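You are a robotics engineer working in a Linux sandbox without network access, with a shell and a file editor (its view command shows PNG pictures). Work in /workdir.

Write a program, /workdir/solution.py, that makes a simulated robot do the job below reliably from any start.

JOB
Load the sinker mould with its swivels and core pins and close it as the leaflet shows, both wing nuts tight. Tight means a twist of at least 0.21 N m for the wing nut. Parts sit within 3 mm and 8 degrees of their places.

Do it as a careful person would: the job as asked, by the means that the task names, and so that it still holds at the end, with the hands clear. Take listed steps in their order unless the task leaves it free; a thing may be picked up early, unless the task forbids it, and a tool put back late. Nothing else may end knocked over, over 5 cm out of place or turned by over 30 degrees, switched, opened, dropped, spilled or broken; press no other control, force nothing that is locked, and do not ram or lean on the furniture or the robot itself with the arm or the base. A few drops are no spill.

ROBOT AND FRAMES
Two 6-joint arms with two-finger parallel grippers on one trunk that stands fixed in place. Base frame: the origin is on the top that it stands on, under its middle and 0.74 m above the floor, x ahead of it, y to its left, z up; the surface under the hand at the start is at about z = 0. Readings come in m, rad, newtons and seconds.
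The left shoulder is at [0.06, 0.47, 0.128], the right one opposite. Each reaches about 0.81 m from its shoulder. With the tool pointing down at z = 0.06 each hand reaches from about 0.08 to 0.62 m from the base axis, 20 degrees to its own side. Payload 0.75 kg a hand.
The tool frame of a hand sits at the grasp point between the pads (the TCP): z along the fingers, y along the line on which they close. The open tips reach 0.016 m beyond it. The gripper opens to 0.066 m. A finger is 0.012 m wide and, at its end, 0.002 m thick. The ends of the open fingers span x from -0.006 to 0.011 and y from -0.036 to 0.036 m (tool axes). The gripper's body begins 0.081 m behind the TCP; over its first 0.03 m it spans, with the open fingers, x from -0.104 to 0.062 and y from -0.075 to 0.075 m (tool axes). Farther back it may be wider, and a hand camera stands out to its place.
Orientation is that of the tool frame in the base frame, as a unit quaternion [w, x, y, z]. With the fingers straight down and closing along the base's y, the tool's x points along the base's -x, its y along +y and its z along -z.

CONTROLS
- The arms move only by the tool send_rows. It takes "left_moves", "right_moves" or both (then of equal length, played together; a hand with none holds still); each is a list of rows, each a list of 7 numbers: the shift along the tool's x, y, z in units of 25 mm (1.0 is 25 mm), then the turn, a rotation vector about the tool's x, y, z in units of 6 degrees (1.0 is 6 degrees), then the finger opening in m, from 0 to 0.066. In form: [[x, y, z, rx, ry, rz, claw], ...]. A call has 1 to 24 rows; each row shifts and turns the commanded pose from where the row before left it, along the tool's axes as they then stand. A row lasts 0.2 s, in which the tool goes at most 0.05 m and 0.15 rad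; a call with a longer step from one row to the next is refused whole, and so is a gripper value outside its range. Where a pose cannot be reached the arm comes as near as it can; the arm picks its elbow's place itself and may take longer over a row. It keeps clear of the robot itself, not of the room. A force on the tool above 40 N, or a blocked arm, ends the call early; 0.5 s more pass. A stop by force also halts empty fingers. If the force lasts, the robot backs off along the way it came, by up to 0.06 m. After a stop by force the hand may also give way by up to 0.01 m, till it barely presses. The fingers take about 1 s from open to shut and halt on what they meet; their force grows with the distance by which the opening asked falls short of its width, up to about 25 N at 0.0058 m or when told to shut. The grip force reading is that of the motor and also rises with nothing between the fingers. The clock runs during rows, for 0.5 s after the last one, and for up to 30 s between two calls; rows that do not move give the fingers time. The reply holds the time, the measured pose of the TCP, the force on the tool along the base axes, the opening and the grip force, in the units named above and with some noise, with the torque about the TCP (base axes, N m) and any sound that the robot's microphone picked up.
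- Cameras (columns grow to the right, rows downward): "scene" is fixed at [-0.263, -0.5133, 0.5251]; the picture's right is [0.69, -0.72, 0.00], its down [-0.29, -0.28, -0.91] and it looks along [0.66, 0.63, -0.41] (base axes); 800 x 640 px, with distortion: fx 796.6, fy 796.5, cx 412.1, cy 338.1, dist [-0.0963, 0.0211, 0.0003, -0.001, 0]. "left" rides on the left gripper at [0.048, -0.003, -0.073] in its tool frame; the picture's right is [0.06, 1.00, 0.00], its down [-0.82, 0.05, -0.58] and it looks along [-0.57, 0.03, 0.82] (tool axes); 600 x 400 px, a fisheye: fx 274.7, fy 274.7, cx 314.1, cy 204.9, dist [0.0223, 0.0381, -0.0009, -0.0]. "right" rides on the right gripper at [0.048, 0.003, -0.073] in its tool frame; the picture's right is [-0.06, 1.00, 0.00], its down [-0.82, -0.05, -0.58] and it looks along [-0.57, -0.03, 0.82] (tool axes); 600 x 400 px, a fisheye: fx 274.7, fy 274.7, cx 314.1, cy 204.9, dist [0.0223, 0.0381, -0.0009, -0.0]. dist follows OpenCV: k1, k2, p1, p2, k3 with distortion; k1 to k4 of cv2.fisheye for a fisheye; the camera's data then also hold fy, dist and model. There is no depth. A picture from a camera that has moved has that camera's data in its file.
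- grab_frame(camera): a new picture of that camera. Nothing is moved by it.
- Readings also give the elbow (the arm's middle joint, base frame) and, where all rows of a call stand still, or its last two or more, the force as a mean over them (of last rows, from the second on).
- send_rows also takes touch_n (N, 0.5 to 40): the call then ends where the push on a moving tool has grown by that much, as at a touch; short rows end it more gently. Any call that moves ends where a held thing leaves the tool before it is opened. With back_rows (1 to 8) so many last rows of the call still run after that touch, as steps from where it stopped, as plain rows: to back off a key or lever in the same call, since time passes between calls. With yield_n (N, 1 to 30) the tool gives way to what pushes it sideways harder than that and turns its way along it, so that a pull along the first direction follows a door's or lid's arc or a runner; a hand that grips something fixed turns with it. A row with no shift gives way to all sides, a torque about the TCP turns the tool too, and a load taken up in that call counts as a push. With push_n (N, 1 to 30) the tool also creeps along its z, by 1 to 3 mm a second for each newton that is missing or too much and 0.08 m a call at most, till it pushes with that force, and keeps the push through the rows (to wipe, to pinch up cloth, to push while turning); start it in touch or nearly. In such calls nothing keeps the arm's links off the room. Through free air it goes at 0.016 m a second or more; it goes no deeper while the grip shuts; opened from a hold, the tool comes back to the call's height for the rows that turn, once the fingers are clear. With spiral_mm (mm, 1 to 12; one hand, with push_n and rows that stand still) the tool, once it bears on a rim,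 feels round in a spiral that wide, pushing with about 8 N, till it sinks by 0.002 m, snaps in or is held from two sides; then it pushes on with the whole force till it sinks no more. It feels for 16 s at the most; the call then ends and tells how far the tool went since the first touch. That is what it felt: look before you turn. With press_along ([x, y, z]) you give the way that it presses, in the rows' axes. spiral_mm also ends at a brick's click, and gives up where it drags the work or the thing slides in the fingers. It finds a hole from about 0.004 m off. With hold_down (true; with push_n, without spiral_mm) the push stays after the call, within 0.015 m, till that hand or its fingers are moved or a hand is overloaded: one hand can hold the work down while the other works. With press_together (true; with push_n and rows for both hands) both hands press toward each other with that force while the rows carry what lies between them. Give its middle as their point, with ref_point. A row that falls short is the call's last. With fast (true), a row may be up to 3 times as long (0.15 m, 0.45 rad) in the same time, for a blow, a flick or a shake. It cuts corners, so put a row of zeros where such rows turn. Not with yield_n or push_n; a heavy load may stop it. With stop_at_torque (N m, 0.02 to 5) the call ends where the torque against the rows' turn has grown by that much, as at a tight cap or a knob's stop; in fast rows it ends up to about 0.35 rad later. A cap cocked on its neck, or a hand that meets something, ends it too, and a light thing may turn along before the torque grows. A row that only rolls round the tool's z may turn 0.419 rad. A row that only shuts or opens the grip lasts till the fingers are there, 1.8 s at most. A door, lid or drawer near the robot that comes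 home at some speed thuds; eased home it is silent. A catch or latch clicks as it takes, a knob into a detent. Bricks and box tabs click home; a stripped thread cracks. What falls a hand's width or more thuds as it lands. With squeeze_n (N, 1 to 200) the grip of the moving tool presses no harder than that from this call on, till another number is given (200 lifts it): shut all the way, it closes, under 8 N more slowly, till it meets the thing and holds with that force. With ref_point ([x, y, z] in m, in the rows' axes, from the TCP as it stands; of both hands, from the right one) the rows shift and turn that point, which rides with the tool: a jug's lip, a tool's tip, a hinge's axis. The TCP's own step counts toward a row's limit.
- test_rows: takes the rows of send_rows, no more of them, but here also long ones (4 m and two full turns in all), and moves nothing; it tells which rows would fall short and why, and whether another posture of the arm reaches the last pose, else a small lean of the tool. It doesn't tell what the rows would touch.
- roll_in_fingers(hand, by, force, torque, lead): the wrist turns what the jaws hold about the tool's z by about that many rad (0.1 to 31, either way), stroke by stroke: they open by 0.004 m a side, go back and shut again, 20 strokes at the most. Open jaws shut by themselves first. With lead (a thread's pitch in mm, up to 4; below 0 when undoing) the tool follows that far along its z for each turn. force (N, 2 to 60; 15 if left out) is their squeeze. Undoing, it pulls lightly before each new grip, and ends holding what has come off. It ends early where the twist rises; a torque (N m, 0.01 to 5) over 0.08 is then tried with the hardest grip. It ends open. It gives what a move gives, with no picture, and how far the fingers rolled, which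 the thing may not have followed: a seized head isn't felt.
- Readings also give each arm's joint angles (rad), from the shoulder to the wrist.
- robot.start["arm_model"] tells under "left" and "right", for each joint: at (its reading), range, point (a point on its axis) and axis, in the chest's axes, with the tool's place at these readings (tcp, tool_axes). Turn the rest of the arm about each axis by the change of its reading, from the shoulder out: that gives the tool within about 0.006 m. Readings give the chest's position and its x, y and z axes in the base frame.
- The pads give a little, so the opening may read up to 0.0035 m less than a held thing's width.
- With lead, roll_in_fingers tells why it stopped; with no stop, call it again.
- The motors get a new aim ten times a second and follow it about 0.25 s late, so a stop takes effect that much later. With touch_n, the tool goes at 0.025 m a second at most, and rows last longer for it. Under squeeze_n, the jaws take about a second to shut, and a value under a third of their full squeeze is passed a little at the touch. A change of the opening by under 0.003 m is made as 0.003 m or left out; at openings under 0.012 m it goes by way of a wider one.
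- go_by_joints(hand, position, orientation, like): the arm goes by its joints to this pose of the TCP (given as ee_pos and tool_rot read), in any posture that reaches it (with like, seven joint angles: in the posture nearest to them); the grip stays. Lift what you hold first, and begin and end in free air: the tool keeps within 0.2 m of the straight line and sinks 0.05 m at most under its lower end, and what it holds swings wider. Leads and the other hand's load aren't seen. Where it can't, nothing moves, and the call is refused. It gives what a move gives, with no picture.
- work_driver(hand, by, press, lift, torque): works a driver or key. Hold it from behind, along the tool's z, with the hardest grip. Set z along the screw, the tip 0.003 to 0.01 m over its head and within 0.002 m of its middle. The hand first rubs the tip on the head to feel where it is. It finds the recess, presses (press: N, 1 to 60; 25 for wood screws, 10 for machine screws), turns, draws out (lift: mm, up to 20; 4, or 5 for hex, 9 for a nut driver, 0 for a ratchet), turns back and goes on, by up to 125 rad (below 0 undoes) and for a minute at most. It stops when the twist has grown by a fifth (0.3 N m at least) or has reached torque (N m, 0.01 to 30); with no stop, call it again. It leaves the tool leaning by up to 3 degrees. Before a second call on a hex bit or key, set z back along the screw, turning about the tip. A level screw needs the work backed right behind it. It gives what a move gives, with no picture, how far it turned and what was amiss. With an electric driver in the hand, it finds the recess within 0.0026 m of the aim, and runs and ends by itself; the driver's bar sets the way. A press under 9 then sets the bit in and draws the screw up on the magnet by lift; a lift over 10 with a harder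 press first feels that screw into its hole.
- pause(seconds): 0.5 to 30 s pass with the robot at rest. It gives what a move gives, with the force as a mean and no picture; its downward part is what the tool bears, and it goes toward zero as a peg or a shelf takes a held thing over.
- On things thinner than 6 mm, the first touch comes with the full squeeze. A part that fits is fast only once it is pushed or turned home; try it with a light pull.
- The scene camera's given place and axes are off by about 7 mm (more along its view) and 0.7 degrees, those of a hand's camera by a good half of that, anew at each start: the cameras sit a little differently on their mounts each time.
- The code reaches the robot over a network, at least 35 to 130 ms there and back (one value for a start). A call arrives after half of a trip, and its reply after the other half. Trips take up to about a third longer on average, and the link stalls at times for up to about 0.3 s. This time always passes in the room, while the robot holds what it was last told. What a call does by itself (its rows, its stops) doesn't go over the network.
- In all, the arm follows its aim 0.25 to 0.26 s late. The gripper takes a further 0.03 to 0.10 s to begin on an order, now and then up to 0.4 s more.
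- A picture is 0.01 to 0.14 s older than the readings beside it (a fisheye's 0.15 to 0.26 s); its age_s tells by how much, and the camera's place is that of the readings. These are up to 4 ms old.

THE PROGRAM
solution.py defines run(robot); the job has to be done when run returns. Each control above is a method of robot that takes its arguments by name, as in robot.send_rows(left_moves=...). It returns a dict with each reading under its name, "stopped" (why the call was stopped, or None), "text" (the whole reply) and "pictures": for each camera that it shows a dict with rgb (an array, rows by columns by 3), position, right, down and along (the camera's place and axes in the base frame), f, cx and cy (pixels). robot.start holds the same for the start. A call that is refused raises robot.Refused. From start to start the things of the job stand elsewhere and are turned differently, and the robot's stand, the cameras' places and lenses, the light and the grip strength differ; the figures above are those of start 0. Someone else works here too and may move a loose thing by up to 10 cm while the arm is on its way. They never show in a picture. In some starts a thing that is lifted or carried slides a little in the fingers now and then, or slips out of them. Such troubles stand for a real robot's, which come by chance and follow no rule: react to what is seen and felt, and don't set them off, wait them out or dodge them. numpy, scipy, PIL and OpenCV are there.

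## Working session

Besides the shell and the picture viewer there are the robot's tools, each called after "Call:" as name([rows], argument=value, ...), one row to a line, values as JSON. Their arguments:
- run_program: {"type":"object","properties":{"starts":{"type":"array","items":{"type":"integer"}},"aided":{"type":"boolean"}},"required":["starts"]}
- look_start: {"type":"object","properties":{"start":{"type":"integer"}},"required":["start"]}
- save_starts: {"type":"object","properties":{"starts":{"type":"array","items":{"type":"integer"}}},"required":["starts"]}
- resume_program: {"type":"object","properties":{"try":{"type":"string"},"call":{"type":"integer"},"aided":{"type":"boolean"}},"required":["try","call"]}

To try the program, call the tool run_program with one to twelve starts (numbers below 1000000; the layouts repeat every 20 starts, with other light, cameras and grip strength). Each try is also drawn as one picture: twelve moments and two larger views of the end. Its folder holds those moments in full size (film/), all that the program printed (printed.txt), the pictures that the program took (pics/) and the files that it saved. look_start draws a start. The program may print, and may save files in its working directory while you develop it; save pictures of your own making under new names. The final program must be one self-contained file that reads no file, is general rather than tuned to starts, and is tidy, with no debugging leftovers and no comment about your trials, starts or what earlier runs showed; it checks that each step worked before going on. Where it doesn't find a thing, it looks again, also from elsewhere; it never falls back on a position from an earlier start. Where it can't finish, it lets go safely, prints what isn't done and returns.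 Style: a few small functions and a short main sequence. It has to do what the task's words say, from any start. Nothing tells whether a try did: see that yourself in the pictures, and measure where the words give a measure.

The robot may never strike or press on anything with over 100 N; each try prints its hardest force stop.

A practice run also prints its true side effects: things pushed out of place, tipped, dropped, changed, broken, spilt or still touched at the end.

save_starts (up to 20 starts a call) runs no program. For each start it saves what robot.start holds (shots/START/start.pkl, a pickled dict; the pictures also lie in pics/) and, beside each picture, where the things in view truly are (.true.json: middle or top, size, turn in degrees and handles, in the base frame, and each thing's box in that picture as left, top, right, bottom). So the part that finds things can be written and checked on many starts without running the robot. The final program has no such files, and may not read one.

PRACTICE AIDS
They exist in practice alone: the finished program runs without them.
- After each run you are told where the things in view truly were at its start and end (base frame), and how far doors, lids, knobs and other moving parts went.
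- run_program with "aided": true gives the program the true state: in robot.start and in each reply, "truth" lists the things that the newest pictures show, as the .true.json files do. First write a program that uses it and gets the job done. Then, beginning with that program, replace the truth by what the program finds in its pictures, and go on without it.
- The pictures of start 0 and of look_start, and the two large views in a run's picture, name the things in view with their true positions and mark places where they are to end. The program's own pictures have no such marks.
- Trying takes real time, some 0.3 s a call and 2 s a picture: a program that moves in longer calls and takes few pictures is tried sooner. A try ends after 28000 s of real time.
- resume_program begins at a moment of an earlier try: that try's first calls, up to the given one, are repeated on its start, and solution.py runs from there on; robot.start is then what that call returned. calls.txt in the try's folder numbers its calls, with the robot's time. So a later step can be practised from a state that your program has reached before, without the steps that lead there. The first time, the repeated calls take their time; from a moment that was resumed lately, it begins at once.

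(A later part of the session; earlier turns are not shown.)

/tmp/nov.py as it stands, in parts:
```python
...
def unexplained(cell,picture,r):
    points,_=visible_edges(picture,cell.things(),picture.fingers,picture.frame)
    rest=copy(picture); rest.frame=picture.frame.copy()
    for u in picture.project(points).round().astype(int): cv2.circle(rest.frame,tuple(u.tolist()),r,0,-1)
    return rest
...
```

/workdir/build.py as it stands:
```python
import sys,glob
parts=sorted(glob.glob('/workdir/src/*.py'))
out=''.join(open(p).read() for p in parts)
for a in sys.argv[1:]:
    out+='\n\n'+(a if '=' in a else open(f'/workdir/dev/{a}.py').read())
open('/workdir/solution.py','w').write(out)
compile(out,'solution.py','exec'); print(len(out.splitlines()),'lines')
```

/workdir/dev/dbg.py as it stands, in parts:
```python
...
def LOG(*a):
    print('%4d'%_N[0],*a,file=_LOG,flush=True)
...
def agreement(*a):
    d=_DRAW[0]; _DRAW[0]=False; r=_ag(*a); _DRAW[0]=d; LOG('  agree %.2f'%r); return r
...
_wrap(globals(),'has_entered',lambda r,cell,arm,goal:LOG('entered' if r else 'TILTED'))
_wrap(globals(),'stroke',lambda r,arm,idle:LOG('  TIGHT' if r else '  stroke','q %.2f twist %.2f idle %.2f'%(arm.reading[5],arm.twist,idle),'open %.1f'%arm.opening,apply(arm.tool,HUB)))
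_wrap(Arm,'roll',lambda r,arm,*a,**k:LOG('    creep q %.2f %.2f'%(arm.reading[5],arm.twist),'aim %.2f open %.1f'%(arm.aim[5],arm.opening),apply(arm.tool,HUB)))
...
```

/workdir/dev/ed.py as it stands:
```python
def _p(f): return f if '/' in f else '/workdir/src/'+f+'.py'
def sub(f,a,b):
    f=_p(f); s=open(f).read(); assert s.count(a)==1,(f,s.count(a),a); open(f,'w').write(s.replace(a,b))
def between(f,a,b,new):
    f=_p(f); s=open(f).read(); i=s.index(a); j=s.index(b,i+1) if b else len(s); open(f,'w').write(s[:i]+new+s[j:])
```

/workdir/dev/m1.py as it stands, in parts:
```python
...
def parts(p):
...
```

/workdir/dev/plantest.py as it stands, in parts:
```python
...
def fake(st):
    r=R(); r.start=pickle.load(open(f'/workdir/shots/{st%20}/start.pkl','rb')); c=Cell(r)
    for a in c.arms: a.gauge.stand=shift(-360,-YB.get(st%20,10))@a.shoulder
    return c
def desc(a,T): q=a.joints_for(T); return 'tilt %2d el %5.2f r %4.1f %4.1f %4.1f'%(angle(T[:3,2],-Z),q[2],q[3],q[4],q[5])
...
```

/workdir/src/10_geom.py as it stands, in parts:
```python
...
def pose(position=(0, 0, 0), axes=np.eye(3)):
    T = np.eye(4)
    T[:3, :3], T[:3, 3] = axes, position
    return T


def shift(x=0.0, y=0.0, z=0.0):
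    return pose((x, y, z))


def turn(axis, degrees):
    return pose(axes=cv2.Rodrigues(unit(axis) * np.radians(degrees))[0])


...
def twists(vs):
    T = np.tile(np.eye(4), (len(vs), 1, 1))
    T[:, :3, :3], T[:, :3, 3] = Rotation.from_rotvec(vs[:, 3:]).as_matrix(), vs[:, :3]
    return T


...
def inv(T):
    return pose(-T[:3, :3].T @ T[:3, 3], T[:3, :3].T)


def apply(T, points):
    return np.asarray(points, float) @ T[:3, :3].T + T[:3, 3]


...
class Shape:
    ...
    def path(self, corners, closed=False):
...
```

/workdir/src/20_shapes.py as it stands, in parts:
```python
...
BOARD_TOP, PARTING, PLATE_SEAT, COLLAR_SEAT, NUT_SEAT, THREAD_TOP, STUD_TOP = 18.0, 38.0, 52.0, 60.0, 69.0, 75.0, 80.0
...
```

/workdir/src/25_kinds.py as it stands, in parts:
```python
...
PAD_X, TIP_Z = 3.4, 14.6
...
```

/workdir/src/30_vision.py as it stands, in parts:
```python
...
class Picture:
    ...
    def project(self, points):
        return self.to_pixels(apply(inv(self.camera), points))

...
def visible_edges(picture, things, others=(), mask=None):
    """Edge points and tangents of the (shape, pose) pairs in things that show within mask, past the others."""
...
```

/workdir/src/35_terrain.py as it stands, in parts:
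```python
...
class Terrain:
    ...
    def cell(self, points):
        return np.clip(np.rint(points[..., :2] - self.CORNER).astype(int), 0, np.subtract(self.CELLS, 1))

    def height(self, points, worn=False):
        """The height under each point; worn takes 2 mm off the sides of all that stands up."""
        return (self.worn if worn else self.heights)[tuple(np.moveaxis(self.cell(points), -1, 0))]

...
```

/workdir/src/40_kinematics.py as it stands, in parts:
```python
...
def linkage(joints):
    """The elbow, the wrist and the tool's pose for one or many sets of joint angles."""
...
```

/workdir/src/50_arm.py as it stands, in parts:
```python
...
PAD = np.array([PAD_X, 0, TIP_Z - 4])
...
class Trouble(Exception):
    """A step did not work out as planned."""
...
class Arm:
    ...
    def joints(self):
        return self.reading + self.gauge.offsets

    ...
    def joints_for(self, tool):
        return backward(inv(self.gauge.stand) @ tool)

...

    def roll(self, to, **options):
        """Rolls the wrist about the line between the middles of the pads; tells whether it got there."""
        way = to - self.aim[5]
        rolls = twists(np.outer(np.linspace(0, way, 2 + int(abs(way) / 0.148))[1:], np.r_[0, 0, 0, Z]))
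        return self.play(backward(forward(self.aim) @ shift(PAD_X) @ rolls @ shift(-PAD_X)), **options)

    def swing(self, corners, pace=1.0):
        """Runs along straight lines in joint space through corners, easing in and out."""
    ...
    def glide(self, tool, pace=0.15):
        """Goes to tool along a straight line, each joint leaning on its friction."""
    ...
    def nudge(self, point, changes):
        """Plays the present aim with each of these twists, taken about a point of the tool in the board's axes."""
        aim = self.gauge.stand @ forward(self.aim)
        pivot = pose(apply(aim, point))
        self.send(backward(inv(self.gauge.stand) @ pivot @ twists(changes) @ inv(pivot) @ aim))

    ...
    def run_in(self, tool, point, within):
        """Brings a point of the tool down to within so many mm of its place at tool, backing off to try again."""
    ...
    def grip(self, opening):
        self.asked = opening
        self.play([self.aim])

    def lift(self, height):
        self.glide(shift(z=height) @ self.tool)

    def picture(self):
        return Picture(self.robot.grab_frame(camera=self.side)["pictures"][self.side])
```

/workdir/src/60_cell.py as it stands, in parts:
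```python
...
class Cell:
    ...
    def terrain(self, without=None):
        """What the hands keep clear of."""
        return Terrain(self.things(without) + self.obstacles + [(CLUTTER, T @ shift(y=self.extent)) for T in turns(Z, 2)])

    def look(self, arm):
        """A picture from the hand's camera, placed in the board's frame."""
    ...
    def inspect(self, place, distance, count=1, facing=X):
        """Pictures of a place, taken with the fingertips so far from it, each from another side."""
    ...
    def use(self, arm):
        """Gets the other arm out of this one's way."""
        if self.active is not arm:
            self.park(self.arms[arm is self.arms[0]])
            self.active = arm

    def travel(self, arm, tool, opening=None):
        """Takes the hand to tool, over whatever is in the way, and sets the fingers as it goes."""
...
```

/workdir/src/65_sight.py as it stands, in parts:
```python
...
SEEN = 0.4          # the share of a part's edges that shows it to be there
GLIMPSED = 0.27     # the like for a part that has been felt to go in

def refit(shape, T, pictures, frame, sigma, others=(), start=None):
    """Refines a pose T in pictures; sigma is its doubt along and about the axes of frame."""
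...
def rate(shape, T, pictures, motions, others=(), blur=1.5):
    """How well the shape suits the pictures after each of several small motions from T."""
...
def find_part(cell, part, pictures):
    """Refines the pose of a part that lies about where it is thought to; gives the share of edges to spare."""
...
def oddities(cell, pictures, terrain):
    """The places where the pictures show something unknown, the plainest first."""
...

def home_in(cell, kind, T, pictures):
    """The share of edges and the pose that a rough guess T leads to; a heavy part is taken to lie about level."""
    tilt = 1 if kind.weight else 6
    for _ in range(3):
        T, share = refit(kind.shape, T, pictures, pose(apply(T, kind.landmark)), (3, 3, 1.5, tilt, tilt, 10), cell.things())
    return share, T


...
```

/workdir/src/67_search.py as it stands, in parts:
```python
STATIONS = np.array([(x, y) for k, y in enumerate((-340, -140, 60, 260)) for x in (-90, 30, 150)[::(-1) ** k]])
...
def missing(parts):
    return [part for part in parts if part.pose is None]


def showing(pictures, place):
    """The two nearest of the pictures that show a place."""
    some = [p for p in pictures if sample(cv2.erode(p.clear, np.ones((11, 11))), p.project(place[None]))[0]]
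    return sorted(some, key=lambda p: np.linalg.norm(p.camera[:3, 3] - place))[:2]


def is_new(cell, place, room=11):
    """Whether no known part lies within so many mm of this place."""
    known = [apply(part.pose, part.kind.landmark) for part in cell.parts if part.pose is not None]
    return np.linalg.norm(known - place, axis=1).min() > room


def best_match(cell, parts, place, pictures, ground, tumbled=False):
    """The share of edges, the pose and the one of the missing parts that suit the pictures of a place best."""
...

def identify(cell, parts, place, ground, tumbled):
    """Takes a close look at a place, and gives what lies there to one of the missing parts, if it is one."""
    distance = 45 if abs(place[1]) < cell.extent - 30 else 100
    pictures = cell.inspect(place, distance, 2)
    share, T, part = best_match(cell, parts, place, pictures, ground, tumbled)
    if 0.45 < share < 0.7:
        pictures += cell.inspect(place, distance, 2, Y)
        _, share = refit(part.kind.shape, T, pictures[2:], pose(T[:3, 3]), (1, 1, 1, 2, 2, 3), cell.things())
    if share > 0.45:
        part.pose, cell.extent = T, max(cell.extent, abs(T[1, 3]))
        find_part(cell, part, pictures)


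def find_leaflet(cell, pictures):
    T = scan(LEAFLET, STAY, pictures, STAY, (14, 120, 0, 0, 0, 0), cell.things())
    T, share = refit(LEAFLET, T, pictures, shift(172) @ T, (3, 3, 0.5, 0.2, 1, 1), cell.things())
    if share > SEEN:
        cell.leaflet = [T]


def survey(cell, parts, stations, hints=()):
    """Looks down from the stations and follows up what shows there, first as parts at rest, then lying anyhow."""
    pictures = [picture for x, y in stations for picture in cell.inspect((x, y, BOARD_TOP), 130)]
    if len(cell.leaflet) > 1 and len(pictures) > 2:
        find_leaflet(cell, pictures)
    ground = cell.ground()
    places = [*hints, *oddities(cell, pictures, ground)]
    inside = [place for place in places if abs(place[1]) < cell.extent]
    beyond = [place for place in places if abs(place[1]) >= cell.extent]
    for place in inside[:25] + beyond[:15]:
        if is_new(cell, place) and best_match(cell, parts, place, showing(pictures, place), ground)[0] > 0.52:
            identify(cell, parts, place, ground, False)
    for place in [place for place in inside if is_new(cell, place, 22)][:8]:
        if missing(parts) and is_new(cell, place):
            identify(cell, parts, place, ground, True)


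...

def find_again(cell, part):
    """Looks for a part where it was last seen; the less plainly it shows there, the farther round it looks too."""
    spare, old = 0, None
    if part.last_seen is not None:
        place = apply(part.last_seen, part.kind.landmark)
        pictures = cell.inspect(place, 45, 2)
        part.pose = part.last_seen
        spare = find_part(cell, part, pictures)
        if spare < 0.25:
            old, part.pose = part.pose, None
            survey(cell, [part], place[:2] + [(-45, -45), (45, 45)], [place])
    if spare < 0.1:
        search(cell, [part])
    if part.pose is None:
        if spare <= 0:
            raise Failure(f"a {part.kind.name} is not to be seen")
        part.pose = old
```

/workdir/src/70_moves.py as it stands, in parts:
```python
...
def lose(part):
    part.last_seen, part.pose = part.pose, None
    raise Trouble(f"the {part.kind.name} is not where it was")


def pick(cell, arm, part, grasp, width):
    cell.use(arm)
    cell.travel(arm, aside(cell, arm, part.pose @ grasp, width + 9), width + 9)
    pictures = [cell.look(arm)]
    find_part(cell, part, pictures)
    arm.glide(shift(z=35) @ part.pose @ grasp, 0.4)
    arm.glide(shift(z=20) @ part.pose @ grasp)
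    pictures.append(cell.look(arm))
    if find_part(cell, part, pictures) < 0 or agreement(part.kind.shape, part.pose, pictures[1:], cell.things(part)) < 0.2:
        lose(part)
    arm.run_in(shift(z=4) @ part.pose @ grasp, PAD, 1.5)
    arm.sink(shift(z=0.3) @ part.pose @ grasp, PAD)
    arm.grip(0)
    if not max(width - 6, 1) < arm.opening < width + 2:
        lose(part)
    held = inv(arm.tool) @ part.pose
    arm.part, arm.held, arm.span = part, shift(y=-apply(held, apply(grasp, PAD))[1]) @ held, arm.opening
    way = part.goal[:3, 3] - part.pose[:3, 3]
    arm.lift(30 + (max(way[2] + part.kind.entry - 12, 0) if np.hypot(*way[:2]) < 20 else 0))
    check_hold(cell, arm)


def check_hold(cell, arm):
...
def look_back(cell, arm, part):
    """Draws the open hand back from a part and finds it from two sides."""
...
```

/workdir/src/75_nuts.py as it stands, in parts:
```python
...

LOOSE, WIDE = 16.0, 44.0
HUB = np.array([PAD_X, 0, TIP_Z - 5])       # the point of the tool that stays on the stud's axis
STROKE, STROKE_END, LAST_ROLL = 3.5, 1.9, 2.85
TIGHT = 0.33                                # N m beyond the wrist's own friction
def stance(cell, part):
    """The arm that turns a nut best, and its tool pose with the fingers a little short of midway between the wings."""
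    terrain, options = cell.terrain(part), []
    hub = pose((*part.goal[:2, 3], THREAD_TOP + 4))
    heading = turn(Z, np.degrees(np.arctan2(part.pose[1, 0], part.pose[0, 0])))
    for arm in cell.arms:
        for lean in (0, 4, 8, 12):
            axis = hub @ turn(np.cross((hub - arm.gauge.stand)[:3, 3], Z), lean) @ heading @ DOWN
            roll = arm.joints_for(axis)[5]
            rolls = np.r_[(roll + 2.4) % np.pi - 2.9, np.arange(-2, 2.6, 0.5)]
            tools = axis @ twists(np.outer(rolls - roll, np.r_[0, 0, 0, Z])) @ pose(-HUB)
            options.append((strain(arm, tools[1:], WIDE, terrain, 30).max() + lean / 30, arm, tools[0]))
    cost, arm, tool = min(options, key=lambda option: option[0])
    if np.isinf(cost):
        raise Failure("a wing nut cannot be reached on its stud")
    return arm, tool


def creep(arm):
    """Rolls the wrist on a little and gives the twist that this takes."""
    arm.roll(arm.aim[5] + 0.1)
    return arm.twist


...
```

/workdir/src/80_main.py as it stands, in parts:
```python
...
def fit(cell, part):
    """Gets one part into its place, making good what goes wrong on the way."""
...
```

```bash
cd /workdir; cp -r src /tmp/src_bak3; python3 - <<'E'
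import sys; sys.path.insert(0,'dev')
from ed import *
between('65_sight','def home_in(',None,'''def unexplained(cell, picture):
    """A copy of the picture in which the edges of known things count for nothing."""
    rest = copy(picture)
    rest.frame = picture.frame.copy()
    for pixel in picture.project(visible_edges(picture, cell.things(), picture.fingers, picture.frame)[0]):
        cv2.circle(rest.frame, pixel.round().astype(int).tolist(), 2, 0, -1)
    return rest


def home_in(cell, kind, guesses, pictures):
    """The best share of edges and pose that the rough guesses lead to; a heavy part is taken to lie about level."""
    tilt, things = 1 if kind.weight else 6, cell.things()
    for _ in range(3):
        guesses = [refit(kind.shape, T, pictures, pose(apply(T, kind.landmark)), (3, 3, 1.5, tilt, tilt, 10), things)[0]
                   for T in guesses]
    pictures = [unexplained(cell, picture) for picture in pictures]
    return max(((agreement(kind.shape, T, pictures, things), T) for T in guesses), key=lambda fit: fit[0])


def recognise(cell, kind, place, pictures, terrain, attitudes):
    """The share of edges and the pose with which a part of this kind near place suits the pictures best."""
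    shape, outline, guesses = kind.shape, kind.shape.skin, []
    offsets = np.array([(x, y, 0) for x in np.arange(-12, 13, 2.0) for y in np.arange(-12, 13, 2.0)])
    for T in attitudes:
        T = pose(place - apply(T, kind.landmark)) @ T
        points = apply(T, outline) + offsets[:, None]
        drops = (points[..., 2] - terrain.height(points, worn=True)).min(1)
        motions = twists(np.c_[offsets - np.outer(drops, Z), 0 * offsets])
        scores = rate(shape, T, pictures, motions, blur=2.0)
        guesses.append((scores.max(), motions[scores.argmax()] @ T))
    best = sorted(guesses, key=lambda guess: -guess[0])[:2 + int(np.sqrt(len(guesses)))]
    _, T = home_in(cell, kind, [T for _, T in best], pictures)
    return home_in(cell, kind, [T @ shift(y=y) for y in (0, *kind.repeats)], pictures)
''')
sub('65_sight','''GLIMPSED = 0.27 ''','''RECOGNISED = 0.48   # the like for a part whose place is not known
GLIMPSED = 0.27 ''')
between('67_search','def identify(','def find_leaflet','''def identify(cell, parts, place, ground, tumbled):
    """Takes a close look at a place, and gives what lies there to one of the missing parts, if it is one."""
    distance = 45 if abs(place[1]) < cell.extent - 30 else 100
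    pictures = cell.inspect(place, distance, 2)
    share, T, part = best_match(cell, parts, place, pictures, ground, tumbled)
    if RECOGNISED < share < 0.7:
        more = [unexplained(cell, picture) for picture in cell.inspect(place, distance, 2, Y)]
        _, share = refit(part.kind.shape, T, more, pose(T[:3, 3]), (1, 1, 1, 2, 2, 3), cell.things())
        pictures += more
    if share > RECOGNISED:
        part.pose = T
        if find_part(cell, part, pictures) < 0:
            part.pose = None
        else:
            cell.extent = max(cell.extent, abs(T[1, 3]))


''')
between('67_search','def survey(','def find_again','''def survey(cell, parts, stations, thorough, hints=()):
    """Looks down from the stations and follows up what shows there as parts at rest; if thorough, then as lying anyhow."""
    pictures = [picture for x, y in stations for picture in cell.inspect((x, y, BOARD_TOP), 130)]
    if len(cell.leaflet) > 1 and len(pictures) > 2:
        find_leaflet(cell, pictures)
    ground = cell.ground()
    places = [*hints, *oddities(cell, pictures, ground)]
    inside = [place for place in places if abs(place[1]) < cell.extent]
    beyond = [place for place in places if abs(place[1]) >= cell.extent]
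    for place in inside[:25] + beyond[:15]:
        if is_new(cell, place):
            share, T, part = best_match(cell, parts, place, showing(pictures, place), ground)
            if share > RECOGNISED + 0.03:
                identify(cell, parts, apply(T, part.kind.landmark), ground, False)
    for place in [place for place in inside if thorough and is_new(cell, place, 22)][:8]:
        if missing(parts) and is_new(cell, place):
            identify(cell, parts, place, ground, True)


def search(cell, parts):
    """Looks all over the table for the parts whose places are not known, again and from elsewhere if need be."""
    for offset, thorough in ((0, False), (-40, True), (25, True)):
        if missing(parts):
            survey(cell, parts, STATIONS + offset, thorough)


''')
sub('67_search','[(-45, -45), (45, 45)], [place])','[(-45, -45), (45, 45)], True, [place])')
sub('70_moves','''    held = inv(arm.tool) @ part.pose
    arm.part, arm.held, arm.span = part, shift(y=-apply(held, apply(grasp, PAD))[1]) @ held, arm.opening
    way = part.goal[:3, 3] - part.pose[:3, 3]
    arm.lift(30 + (max(way[2] + part.kind.entry - 12, 0) if np.hypot(*way[:2]) < 20 else 0))
    check_hold(cell, arm)
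''','''    held = inv(arm.tool) @ part.pose
    arm.part, arm.held, arm.span = part, shift(y=-apply(held, apply(grasp, PAD))[1]) @ held, arm.opening
    take_up(arm, part)
    check_hold(cell, arm)
''')
sub('70_moves','''def pick(cell''','''def take_up(arm, part):
    """Lifts a gripped part clear of where it lies, but leaves it if it does not come."""
    tool, way = arm.tool, part.goal[:3, 3] - part.pose[:3, 3]
    arm.lift(20)
    if arm.push < -12 and arm.tool[2, 3] < tool[2, 3] + 11:
        arm.glide(tool)
        arm.part = None
        lose(part)
    arm.glide(shift(z=30 + (max(way[2] + part.kind.entry - 12, 0) if np.hypot(*way[:2]) < 20 else 0)) @ tool)


def pick(cell''')
sub('50_arm','''    def roll(self, to, **options):
        """Rolls the wrist about the line between the middles of the pads; tells whether it got there."""''','''    def roll(self, to, lead=0.0, **options):
        """Rolls the wrist about the line between the pads' middles, aiming lead mm along it; tells whether it got there."""''')
sub('50_arm','shift(PAD_X) @ rolls','shift(PAD_X, 0, lead) @ rolls')
sub('75_nuts','LOOSE, WIDE = 16.0, 44.0','LOOSE, WIDE = 16.0, 60.0')
sub('75_nuts','STROKE, STROKE_END, LAST_ROLL = 3.5, 1.9, 2.85','''PRESS = 6.0                                 # how far down the hand aims, so that it does not ride up the hub's taper
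STROKE_END, LAST_ROLL = 1.9, 2.85           # of the wrist, in rad''')
sub('75_nuts','THREAD_TOP + 4))','NUT_SEAT + 8.5))')
between('75_nuts','def creep(',None,'''def feel(arm):
    """The twist that the wrist gives, provided that the fingers stand as far apart as they should."""
    if abs(arm.opening - max(arm.asked, HUB_WIDTH)) > 2:
        raise Trouble("the fingers are off a wing nut's hub")
    return arm.twist


def creep(arm):
    """Rolls the wrist on a little and gives the twist that this takes."""
    arm.roll(arm.aim[5] + 0.1)
    return feel(arm)


def stroke(arm, idle, press):
    """Turns the nut on by half a turn; tells whether it came tight on the way."""
    for _ in range(6):
        feel(arm)
        stopped = not arm.roll(STROKE_END, press, stop_at_torque=0.2)
        readings = [feel(arm)]
        while arm.aim[5] < LAST_ROLL and (readings[-1] > idle + 0.1 or stopped and len(readings) < 4):
            readings.append(creep(arm))
            if np.mean(readings[-2:]) > idle + TIGHT:
                return True
        if arm.aim[5] > STROKE_END - 0.1:
            break
    return False


def centre(arm, tool):
    """Brings the open fingers to their place round the stud, whatever the wrist's roll."""
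    for attempt in range(4):
        miss = arm.miss(tool, HUB)
        if np.abs(miss).max() < 2:
            return
        if attempt < 3:
            arm.nudge(HUB, np.array([np.r_[0.6 * miss, 0, 0, 0]]))
    roll = np.degrees(arm.joints[5] - arm.joints_for(tool)[5])
    arm.run_in(tool @ pose(HUB) @ turn(Z, roll) @ pose(-HUB), HUB, 1.5)


def run_down(arm, tool, loose):
    """Turns a nut till it is tight; the first so many strokes only push its wings, so that it finds its thread."""
    idle = np.mean([creep(arm) for _ in range(6)][1:])
    for count in range(20):
        opening, press, back = (LOOSE, 0, 3.5) if count < loose else (0, PRESS, np.pi)
        centre(arm, tool)
        arm.grip(opening)
        if stroke(arm, idle, press):
            arm.roll(arm.reading[5] - 0.1)
            return True
        arm.grip(WIDE)
        arm.roll(max(arm.aim[5], STROKE_END) - back, -press)
    return False


def tighten(cell, part):
    """Runs a nut down its stud till it is tight, and looks that it is down on its collar."""
    arm, tool = stance(cell, part)
    cell.use(arm)
    cell.travel(arm, shift(z=30) @ tool, WIDE)
    cell.look(arm)
    arm.run_in(tool, HUB, 1.5)
    arm.swing([arm.joints_for(tool)])
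    tight = False
    with suppress(Trouble):
        tight = run_down(arm, tool, 3 if part.pose[2, 3] > THREAD_TOP - 1.5 else 0)
    arm.grip(WIDE)
    look_back(cell, arm, part)
    if not tight or part.pose[2, 3] > NUT_SEAT + 2.5:
        raise Trouble("a wing nut does not run down its stud")
''')
sub('75_nuts','LOOSE, WIDE = 16.0, 60.0','HUB_WIDTH, LOOSE, WIDE = 12.0, 16.0, 60.0')
sub('dev/dbg.py',"lambda r,arm,idle:LOG","lambda r,arm,*a:LOG")
E
cat dev/t3.py; cat > /tmp/t.py <<'E'
import sys; sys.path.insert(0,'/workdir/dev')
from plantest import *
for st in (0,1,5,13,17):
    c=fake(st)
    for p in c.parts: p.pose=p.goal
    for p in c.parts[12:]:
        a,T=stance(c,p); print(st,'screw',a.side,desc(a,T), np.linalg.norm(linkage(a.joints_for(T))[1]).round())
E
python3 /tmp/t.py
```

```text
def tighten(cell,part): LOG('NUTDONE')
@guarded
def run(robot):
    _LIMIT[0]=650; _TROUBLES[0]=6
    cell=Cell(robot)
    for a in cell.arms: cell.get_bearings(a)
    search(cell,cell.parts[10:])
    LOG('LEAFLET',[T[:3,3] for T in cell.leaflet])
    for i in (12,13): fit(cell,cell.parts[i])
0 screw left tilt  0 el  0.04 r  0.0  1.2 -1.1 460.0
0 screw left tilt 12 el -0.51 r -0.0  1.2 -1.4 551.0
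1 screw left tilt  0 el -0.32 r  0.0  1.3 -1.3 524.0
1 screw right tilt  0 el -0.39 r -0.0  1.4 -2.8 534.0
5 screw left tilt  0 el -0.12 r  0.0  1.3 -1.2 490.0
5 screw right tilt  8 el -0.45 r -0.0  1.3 -2.7 542.0
13 screw left tilt 12 el -0.54 r -0.0  1.2 -1.4 554.0
13 screw right tilt  0 el -0.03 r -0.0  1.2  0.2 474.0
17 screw left tilt  4 el -0.47 r -0.0  1.3 -1.4 545.0
17 screw right tilt  0 el -0.17 r -0.0  1.3 -2.9 499.0
```

```bash
cd /workdir && ls && wc -l src/*.py && python3 build.py dbg full && python3 dev/smoke.py
```

```text
build.py
dev
pics
runs
shots
solution.py
src
start0
  170 src/10_geom.py
  128 src/20_shapes.py
  127 src/25_kinds.py
  179 src/30_vision.py
   60 src/35_terrain.py
   61 src/40_kinematics.py
  103 src/45_gauge.py
  175 src/50_arm.py
  116 src/55_route.py
  112 src/60_cell.py
  161 src/65_sight.py
   98 src/67_search.py
  196 src/70_moves.py
  100 src/75_nuts.py
   68 src/80_main.py
 1854 total
1964 lines
undefined: set()
unknown attrs: set()
unused: {'load_state'}
```

```bash
cd /workdir && cat src/67_search.py src/75_nuts.py src/80_main.py
```

```text
STATIONS = np.array([(x, y) for k, y in enumerate((-340, -140, 60, 260)) for x in (-90, 30, 150)[::(-1) ** k]])
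TUMBLED = twists(np.c_[np.zeros((1500, 3)), Rotation.random(1500, random_state=0).as_rotvec()])


def missing(parts):
    return [part for part in parts if part.pose is None]


def showing(pictures, place):
    """The two nearest of the pictures that show a place."""
    some = [p for p in pictures if sample(cv2.erode(p.clear, np.ones((11, 11))), p.project(place[None]))[0]]
    return sorted(some, key=lambda p: np.linalg.norm(p.camera[:3, 3] - place))[:2]


def is_new(cell, place, room=11):
    """Whether no known part lies within so many mm of this place."""
    known = [apply(part.pose, part.kind.landmark) for part in cell.parts if part.pose is not None]
    return np.linalg.norm(known - place, axis=1).min() > room


def best_match(cell, parts, place, pictures, ground, tumbled=False):
    """The share of edges, the pose and the one of the missing parts that suit the pictures of a place best."""
    kinds = {part.kind: part for part in missing(parts) if pictures}
    finds = [(*recognise(cell, kind, place, pictures, ground, TUMBLED if tumbled else kind.lying), part)
             for kind, part in kinds.items()]
    finds = [(share, T, part) for share, T, part in finds if is_new(cell, apply(T, part.kind.landmark))]
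    return max(finds, key=lambda find: find[0], default=(0, None, None))


def identify(cell, parts, place, ground, tumbled):
    """Takes a close look at a place, and gives what lies there to one of the missing parts, if it is one."""
    distance = 45 if abs(place[1]) < cell.extent - 30 else 100
    pictures = cell.inspect(place, distance, 2)
    share, T, part = best_match(cell, parts, place, pictures, ground, tumbled)
    if RECOGNISED < share < 0.7:
        more = [unexplained(cell, picture) for picture in cell.inspect(place, distance, 2, Y)]
        _, share = refit(part.kind.shape, T, more, pose(T[:3, 3]), (1, 1, 1, 2, 2, 3), cell.things())
        pictures += more
    if share > RECOGNISED:
        part.pose = T
        if find_part(cell, part, pictures) < 0:
            part.pose = None
        else:
            cell.extent = max(cell.extent, abs(T[1, 3]))


def find_leaflet(cell, pictures):
    T = scan(LEAFLET, STAY, pictures, STAY, (14, 120, 0, 0, 0, 0), cell.things())
    T, share = refit(LEAFLET, T, pictures, shift(172) @ T, (3, 3, 0.5, 0.2, 1, 1), cell.things())
    if share > SEEN:
        cell.leaflet = [T]


def survey(cell, parts, stations, thorough, hints=()):
    """Looks down from the stations and follows up what shows there as parts at rest; if thorough, then as lying anyhow."""
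    pictures = [picture for x, y in stations for picture in cell.inspect((x, y, BOARD_TOP), 130)]
    if len(cell.leaflet) > 1 and len(pictures) > 2:
        find_leaflet(cell, pictures)
    ground = cell.ground()
    places = [*hints, *oddities(cell, pictures, ground)]
    inside = [place for place in places if abs(place[1]) < cell.extent]
    beyond = [place for place in places if abs(place[1]) >= cell.extent]
    for place in inside[:25] + beyond[:15]:
        if is_new(cell, place):
            share, T, part = best_match(cell, parts, place, showing(pictures, place), ground)
            if share > RECOGNISED + 0.03:
                identify(cell, parts, apply(T, part.kind.landmark), ground, False)
    for place in [place for place in inside if thorough and is_new(cell, place, 22)][:8]:
        if missing(parts) and is_new(cell, place):
            identify(cell, parts, place, ground, True)


def search(cell, parts):
    """Looks all over the table for the parts whose places are not known, again and from elsewhere if need be."""
    for offset, thorough in ((0, False), (-40, True), (25, True)):
        if missing(parts):
            survey(cell, parts, STATIONS + offset, thorough)


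def find_again(cell, part):
    """Looks for a part where it was last seen; the less plainly it shows there, the farther round it looks too."""
    spare, old = 0, None
    if part.last_seen is not None:
        place = apply(part.last_seen, part.kind.landmark)
        pictures = cell.inspect(place, 45, 2)
        part.pose = part.last_seen
        spare = find_part(cell, part, pictures)
        if spare < 0.25:
            old, part.pose = part.pose, None
            survey(cell, [part], place[:2] + [(-45, -45), (45, 45)], True, [place])
    if spare < 0.1:
        search(cell, [part])
    if part.pose is None:
        if spare <= 0:
            raise Failure(f"a {part.kind.name} is not to be seen")
        part.pose = old


# ----------------------------------------------------------------- wing nuts
# The fingers close on a nut's hub between its wings, turn it by half a turn, and open wide to go back.

HUB_WIDTH, LOOSE, WIDE = 12.0, 16.0, 60.0
HUB = np.array([PAD_X, 0, TIP_Z - 5])       # the point of the tool that stays on the stud's axis
PRESS = 6.0                                 # how far down the hand aims, so that it does not ride up the hub's taper
STROKE_END, LAST_ROLL = 1.9, 2.85           # of the wrist, in rad
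TIGHT = 0.33                                # N m beyond the wrist's own friction


def stance(cell, part):
    """The arm that turns a nut best, and its tool pose with the fingers a little short of midway between the wings."""
    terrain, options = cell.terrain(part), []
    hub = pose((*part.goal[:2, 3], NUT_SEAT + 8.5))
    heading = turn(Z, np.degrees(np.arctan2(part.pose[1, 0], part.pose[0, 0])))
    for arm in cell.arms:
        for lean in (0, 4, 8, 12):
            axis = hub @ turn(np.cross((hub - arm.gauge.stand)[:3, 3], Z), lean) @ heading @ DOWN
            roll = arm.joints_for(axis)[5]
            rolls = np.r_[(roll + 2.4) % np.pi - 2.9, np.arange(-2, 2.6, 0.5)]
            tools = axis @ twists(np.outer(rolls - roll, np.r_[0, 0, 0, Z])) @ pose(-HUB)
            options.append((strain(arm, tools[1:], WIDE, terrain, 30).max() + lean / 30, arm, tools[0]))
    cost, arm, tool = min(options, key=lambda option: option[0])
    if np.isinf(cost):
        raise Failure("a wing nut cannot be reached on its stud")
    return arm, tool


def feel(arm):
    """The twist that the wrist gives, provided that the fingers stand as far apart as they should."""
    if abs(arm.opening - max(arm.asked, HUB_WIDTH)) > 2:
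        raise Trouble("the fingers are off a wing nut's hub")
    return arm.twist


def creep(arm):
    """Rolls the wrist on a little and gives the twist that this takes."""
    arm.roll(arm.aim[5] + 0.1)
    return feel(arm)


def stroke(arm, idle, press):
    """Turns the nut on by half a turn; tells whether it came tight on the way."""
    for _ in range(6):
        feel(arm)
        stopped = not arm.roll(STROKE_END, press, stop_at_torque=0.2)
        readings = [feel(arm)]
        while arm.aim[5] < LAST_ROLL and (readings[-1] > idle + 0.1 or stopped and len(readings) < 4):
            readings.append(creep(arm))
            if np.mean(readings[-2:]) > idle + TIGHT:
                return True
        if arm.aim[5] > STROKE_END - 0.1:
            break
    return False


def centre(arm, tool):
    """Brings the open fingers to their place round the stud, whatever the wrist's roll."""
    for attempt in range(4):
        miss = arm.miss(tool, HUB)
        if np.abs(miss).max() < 2:
            return
        if attempt < 3:
            arm.nudge(HUB, np.array([np.r_[0.6 * miss, 0, 0, 0]]))
    roll = np.degrees(arm.joints[5] - arm.joints_for(tool)[5])
    arm.run_in(tool @ pose(HUB) @ turn(Z, roll) @ pose(-HUB), HUB, 1.5)


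def run_down(arm, tool, loose):
    """Turns a nut till it is tight; the first so many strokes only push its wings, so that it finds its thread."""
    idle = np.mean([creep(arm) for _ in range(6)][1:])
    for count in range(20):
        opening, press, back = (LOOSE, 0, 3.5) if count < loose else (0, PRESS, np.pi)
        centre(arm, tool)
        arm.grip(opening)
        if stroke(arm, idle, press):
            arm.roll(arm.reading[5] - 0.1)
            return True
        arm.grip(WIDE)
        arm.roll(max(arm.aim[5], STROKE_END) - back, -press)
    return False


def tighten(cell, part):
    """Runs a nut down its stud till it is tight, and looks that it is down on its collar."""
    arm, tool = stance(cell, part)
    cell.use(arm)
    cell.travel(arm, shift(z=30) @ tool, WIDE)
    cell.look(arm)
    arm.run_in(tool, HUB, 1.5)
    arm.swing([arm.joints_for(tool)])
    tight = False
    with suppress(Trouble):
        tight = run_down(arm, tool, 3 if part.pose[2, 3] > THREAD_TOP - 1.5 else 0)
    arm.grip(WIDE)
    look_back(cell, arm, part)
    if not tight or part.pose[2, 3] > NUT_SEAT + 2.5:
        raise Trouble("a wing nut does not run down its stud")


# ----------------------------------------------------------------------- job

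def fit(cell, part):
    """Gets one part into its place, making good what goes wrong on the way."""
    stuck, reason = False, f"the {part.kind.name} does not stay in its place"
    for _ in range(16):
        try:
            if stuck:
                recover(cell)
            stuck = False
            if part.pose is None:
                find_again(cell, part)
            if not is_seated(part):
                carry(cell, part)
                continue
            if part.kind is NUT:
                tighten(cell, part)
            else:
                part.pose = pose((*part.pose[:2, 3], part.goal[2, 3]))
            part.fitted = True
            return
        except Trouble as trouble:
            stuck, reason = True, trouble
    raise Failure(reason)


def review(cell, parts):
    """Looks once more at the parts that the upper half will hide, and puts back any that has shifted."""
    for kind in (SWIVEL, PIN):
        group = [part for part in parts if part.kind is kind]
        pictures = cell.inspect(group[1].goal[:3, 3], 45, 2)
        for part in group:
            if find_part(cell, part, pictures) < 0:
                part.last_seen, part.pose = part.pose, None
            part.fitted = False
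    for part in parts:
        if not part.fitted:
            fit(cell, part)


def stand_clear(cell):
    """Gets both hands empty and away from the mould."""
    with suppress(Trouble):
        if cell.active and cell.active.part:
            recover(cell)
    with suppress(Trouble):
        if cell.active:
            cell.park(cell.active)


def run(robot):
    cell = Cell(robot)
    inner, outer = cell.parts[:8], cell.parts[8:]
    try:
        for arm in cell.arms:
            cell.get_bearings(arm)
        search(cell, missing(outer))
        for part in inner:
            fit(cell, part)
        review(cell, inner)
        for part in outer:
            fit(cell, part)
        print("The mould is loaded and closed, and both wing nuts are tight.")
    except (Failure, Trouble) as reason:
        print(f"Stopped: {reason}. Not done:", ", ".join(part.kind.name for part in cell.parts if not part.fitted))
    stand_clear(cell)
```

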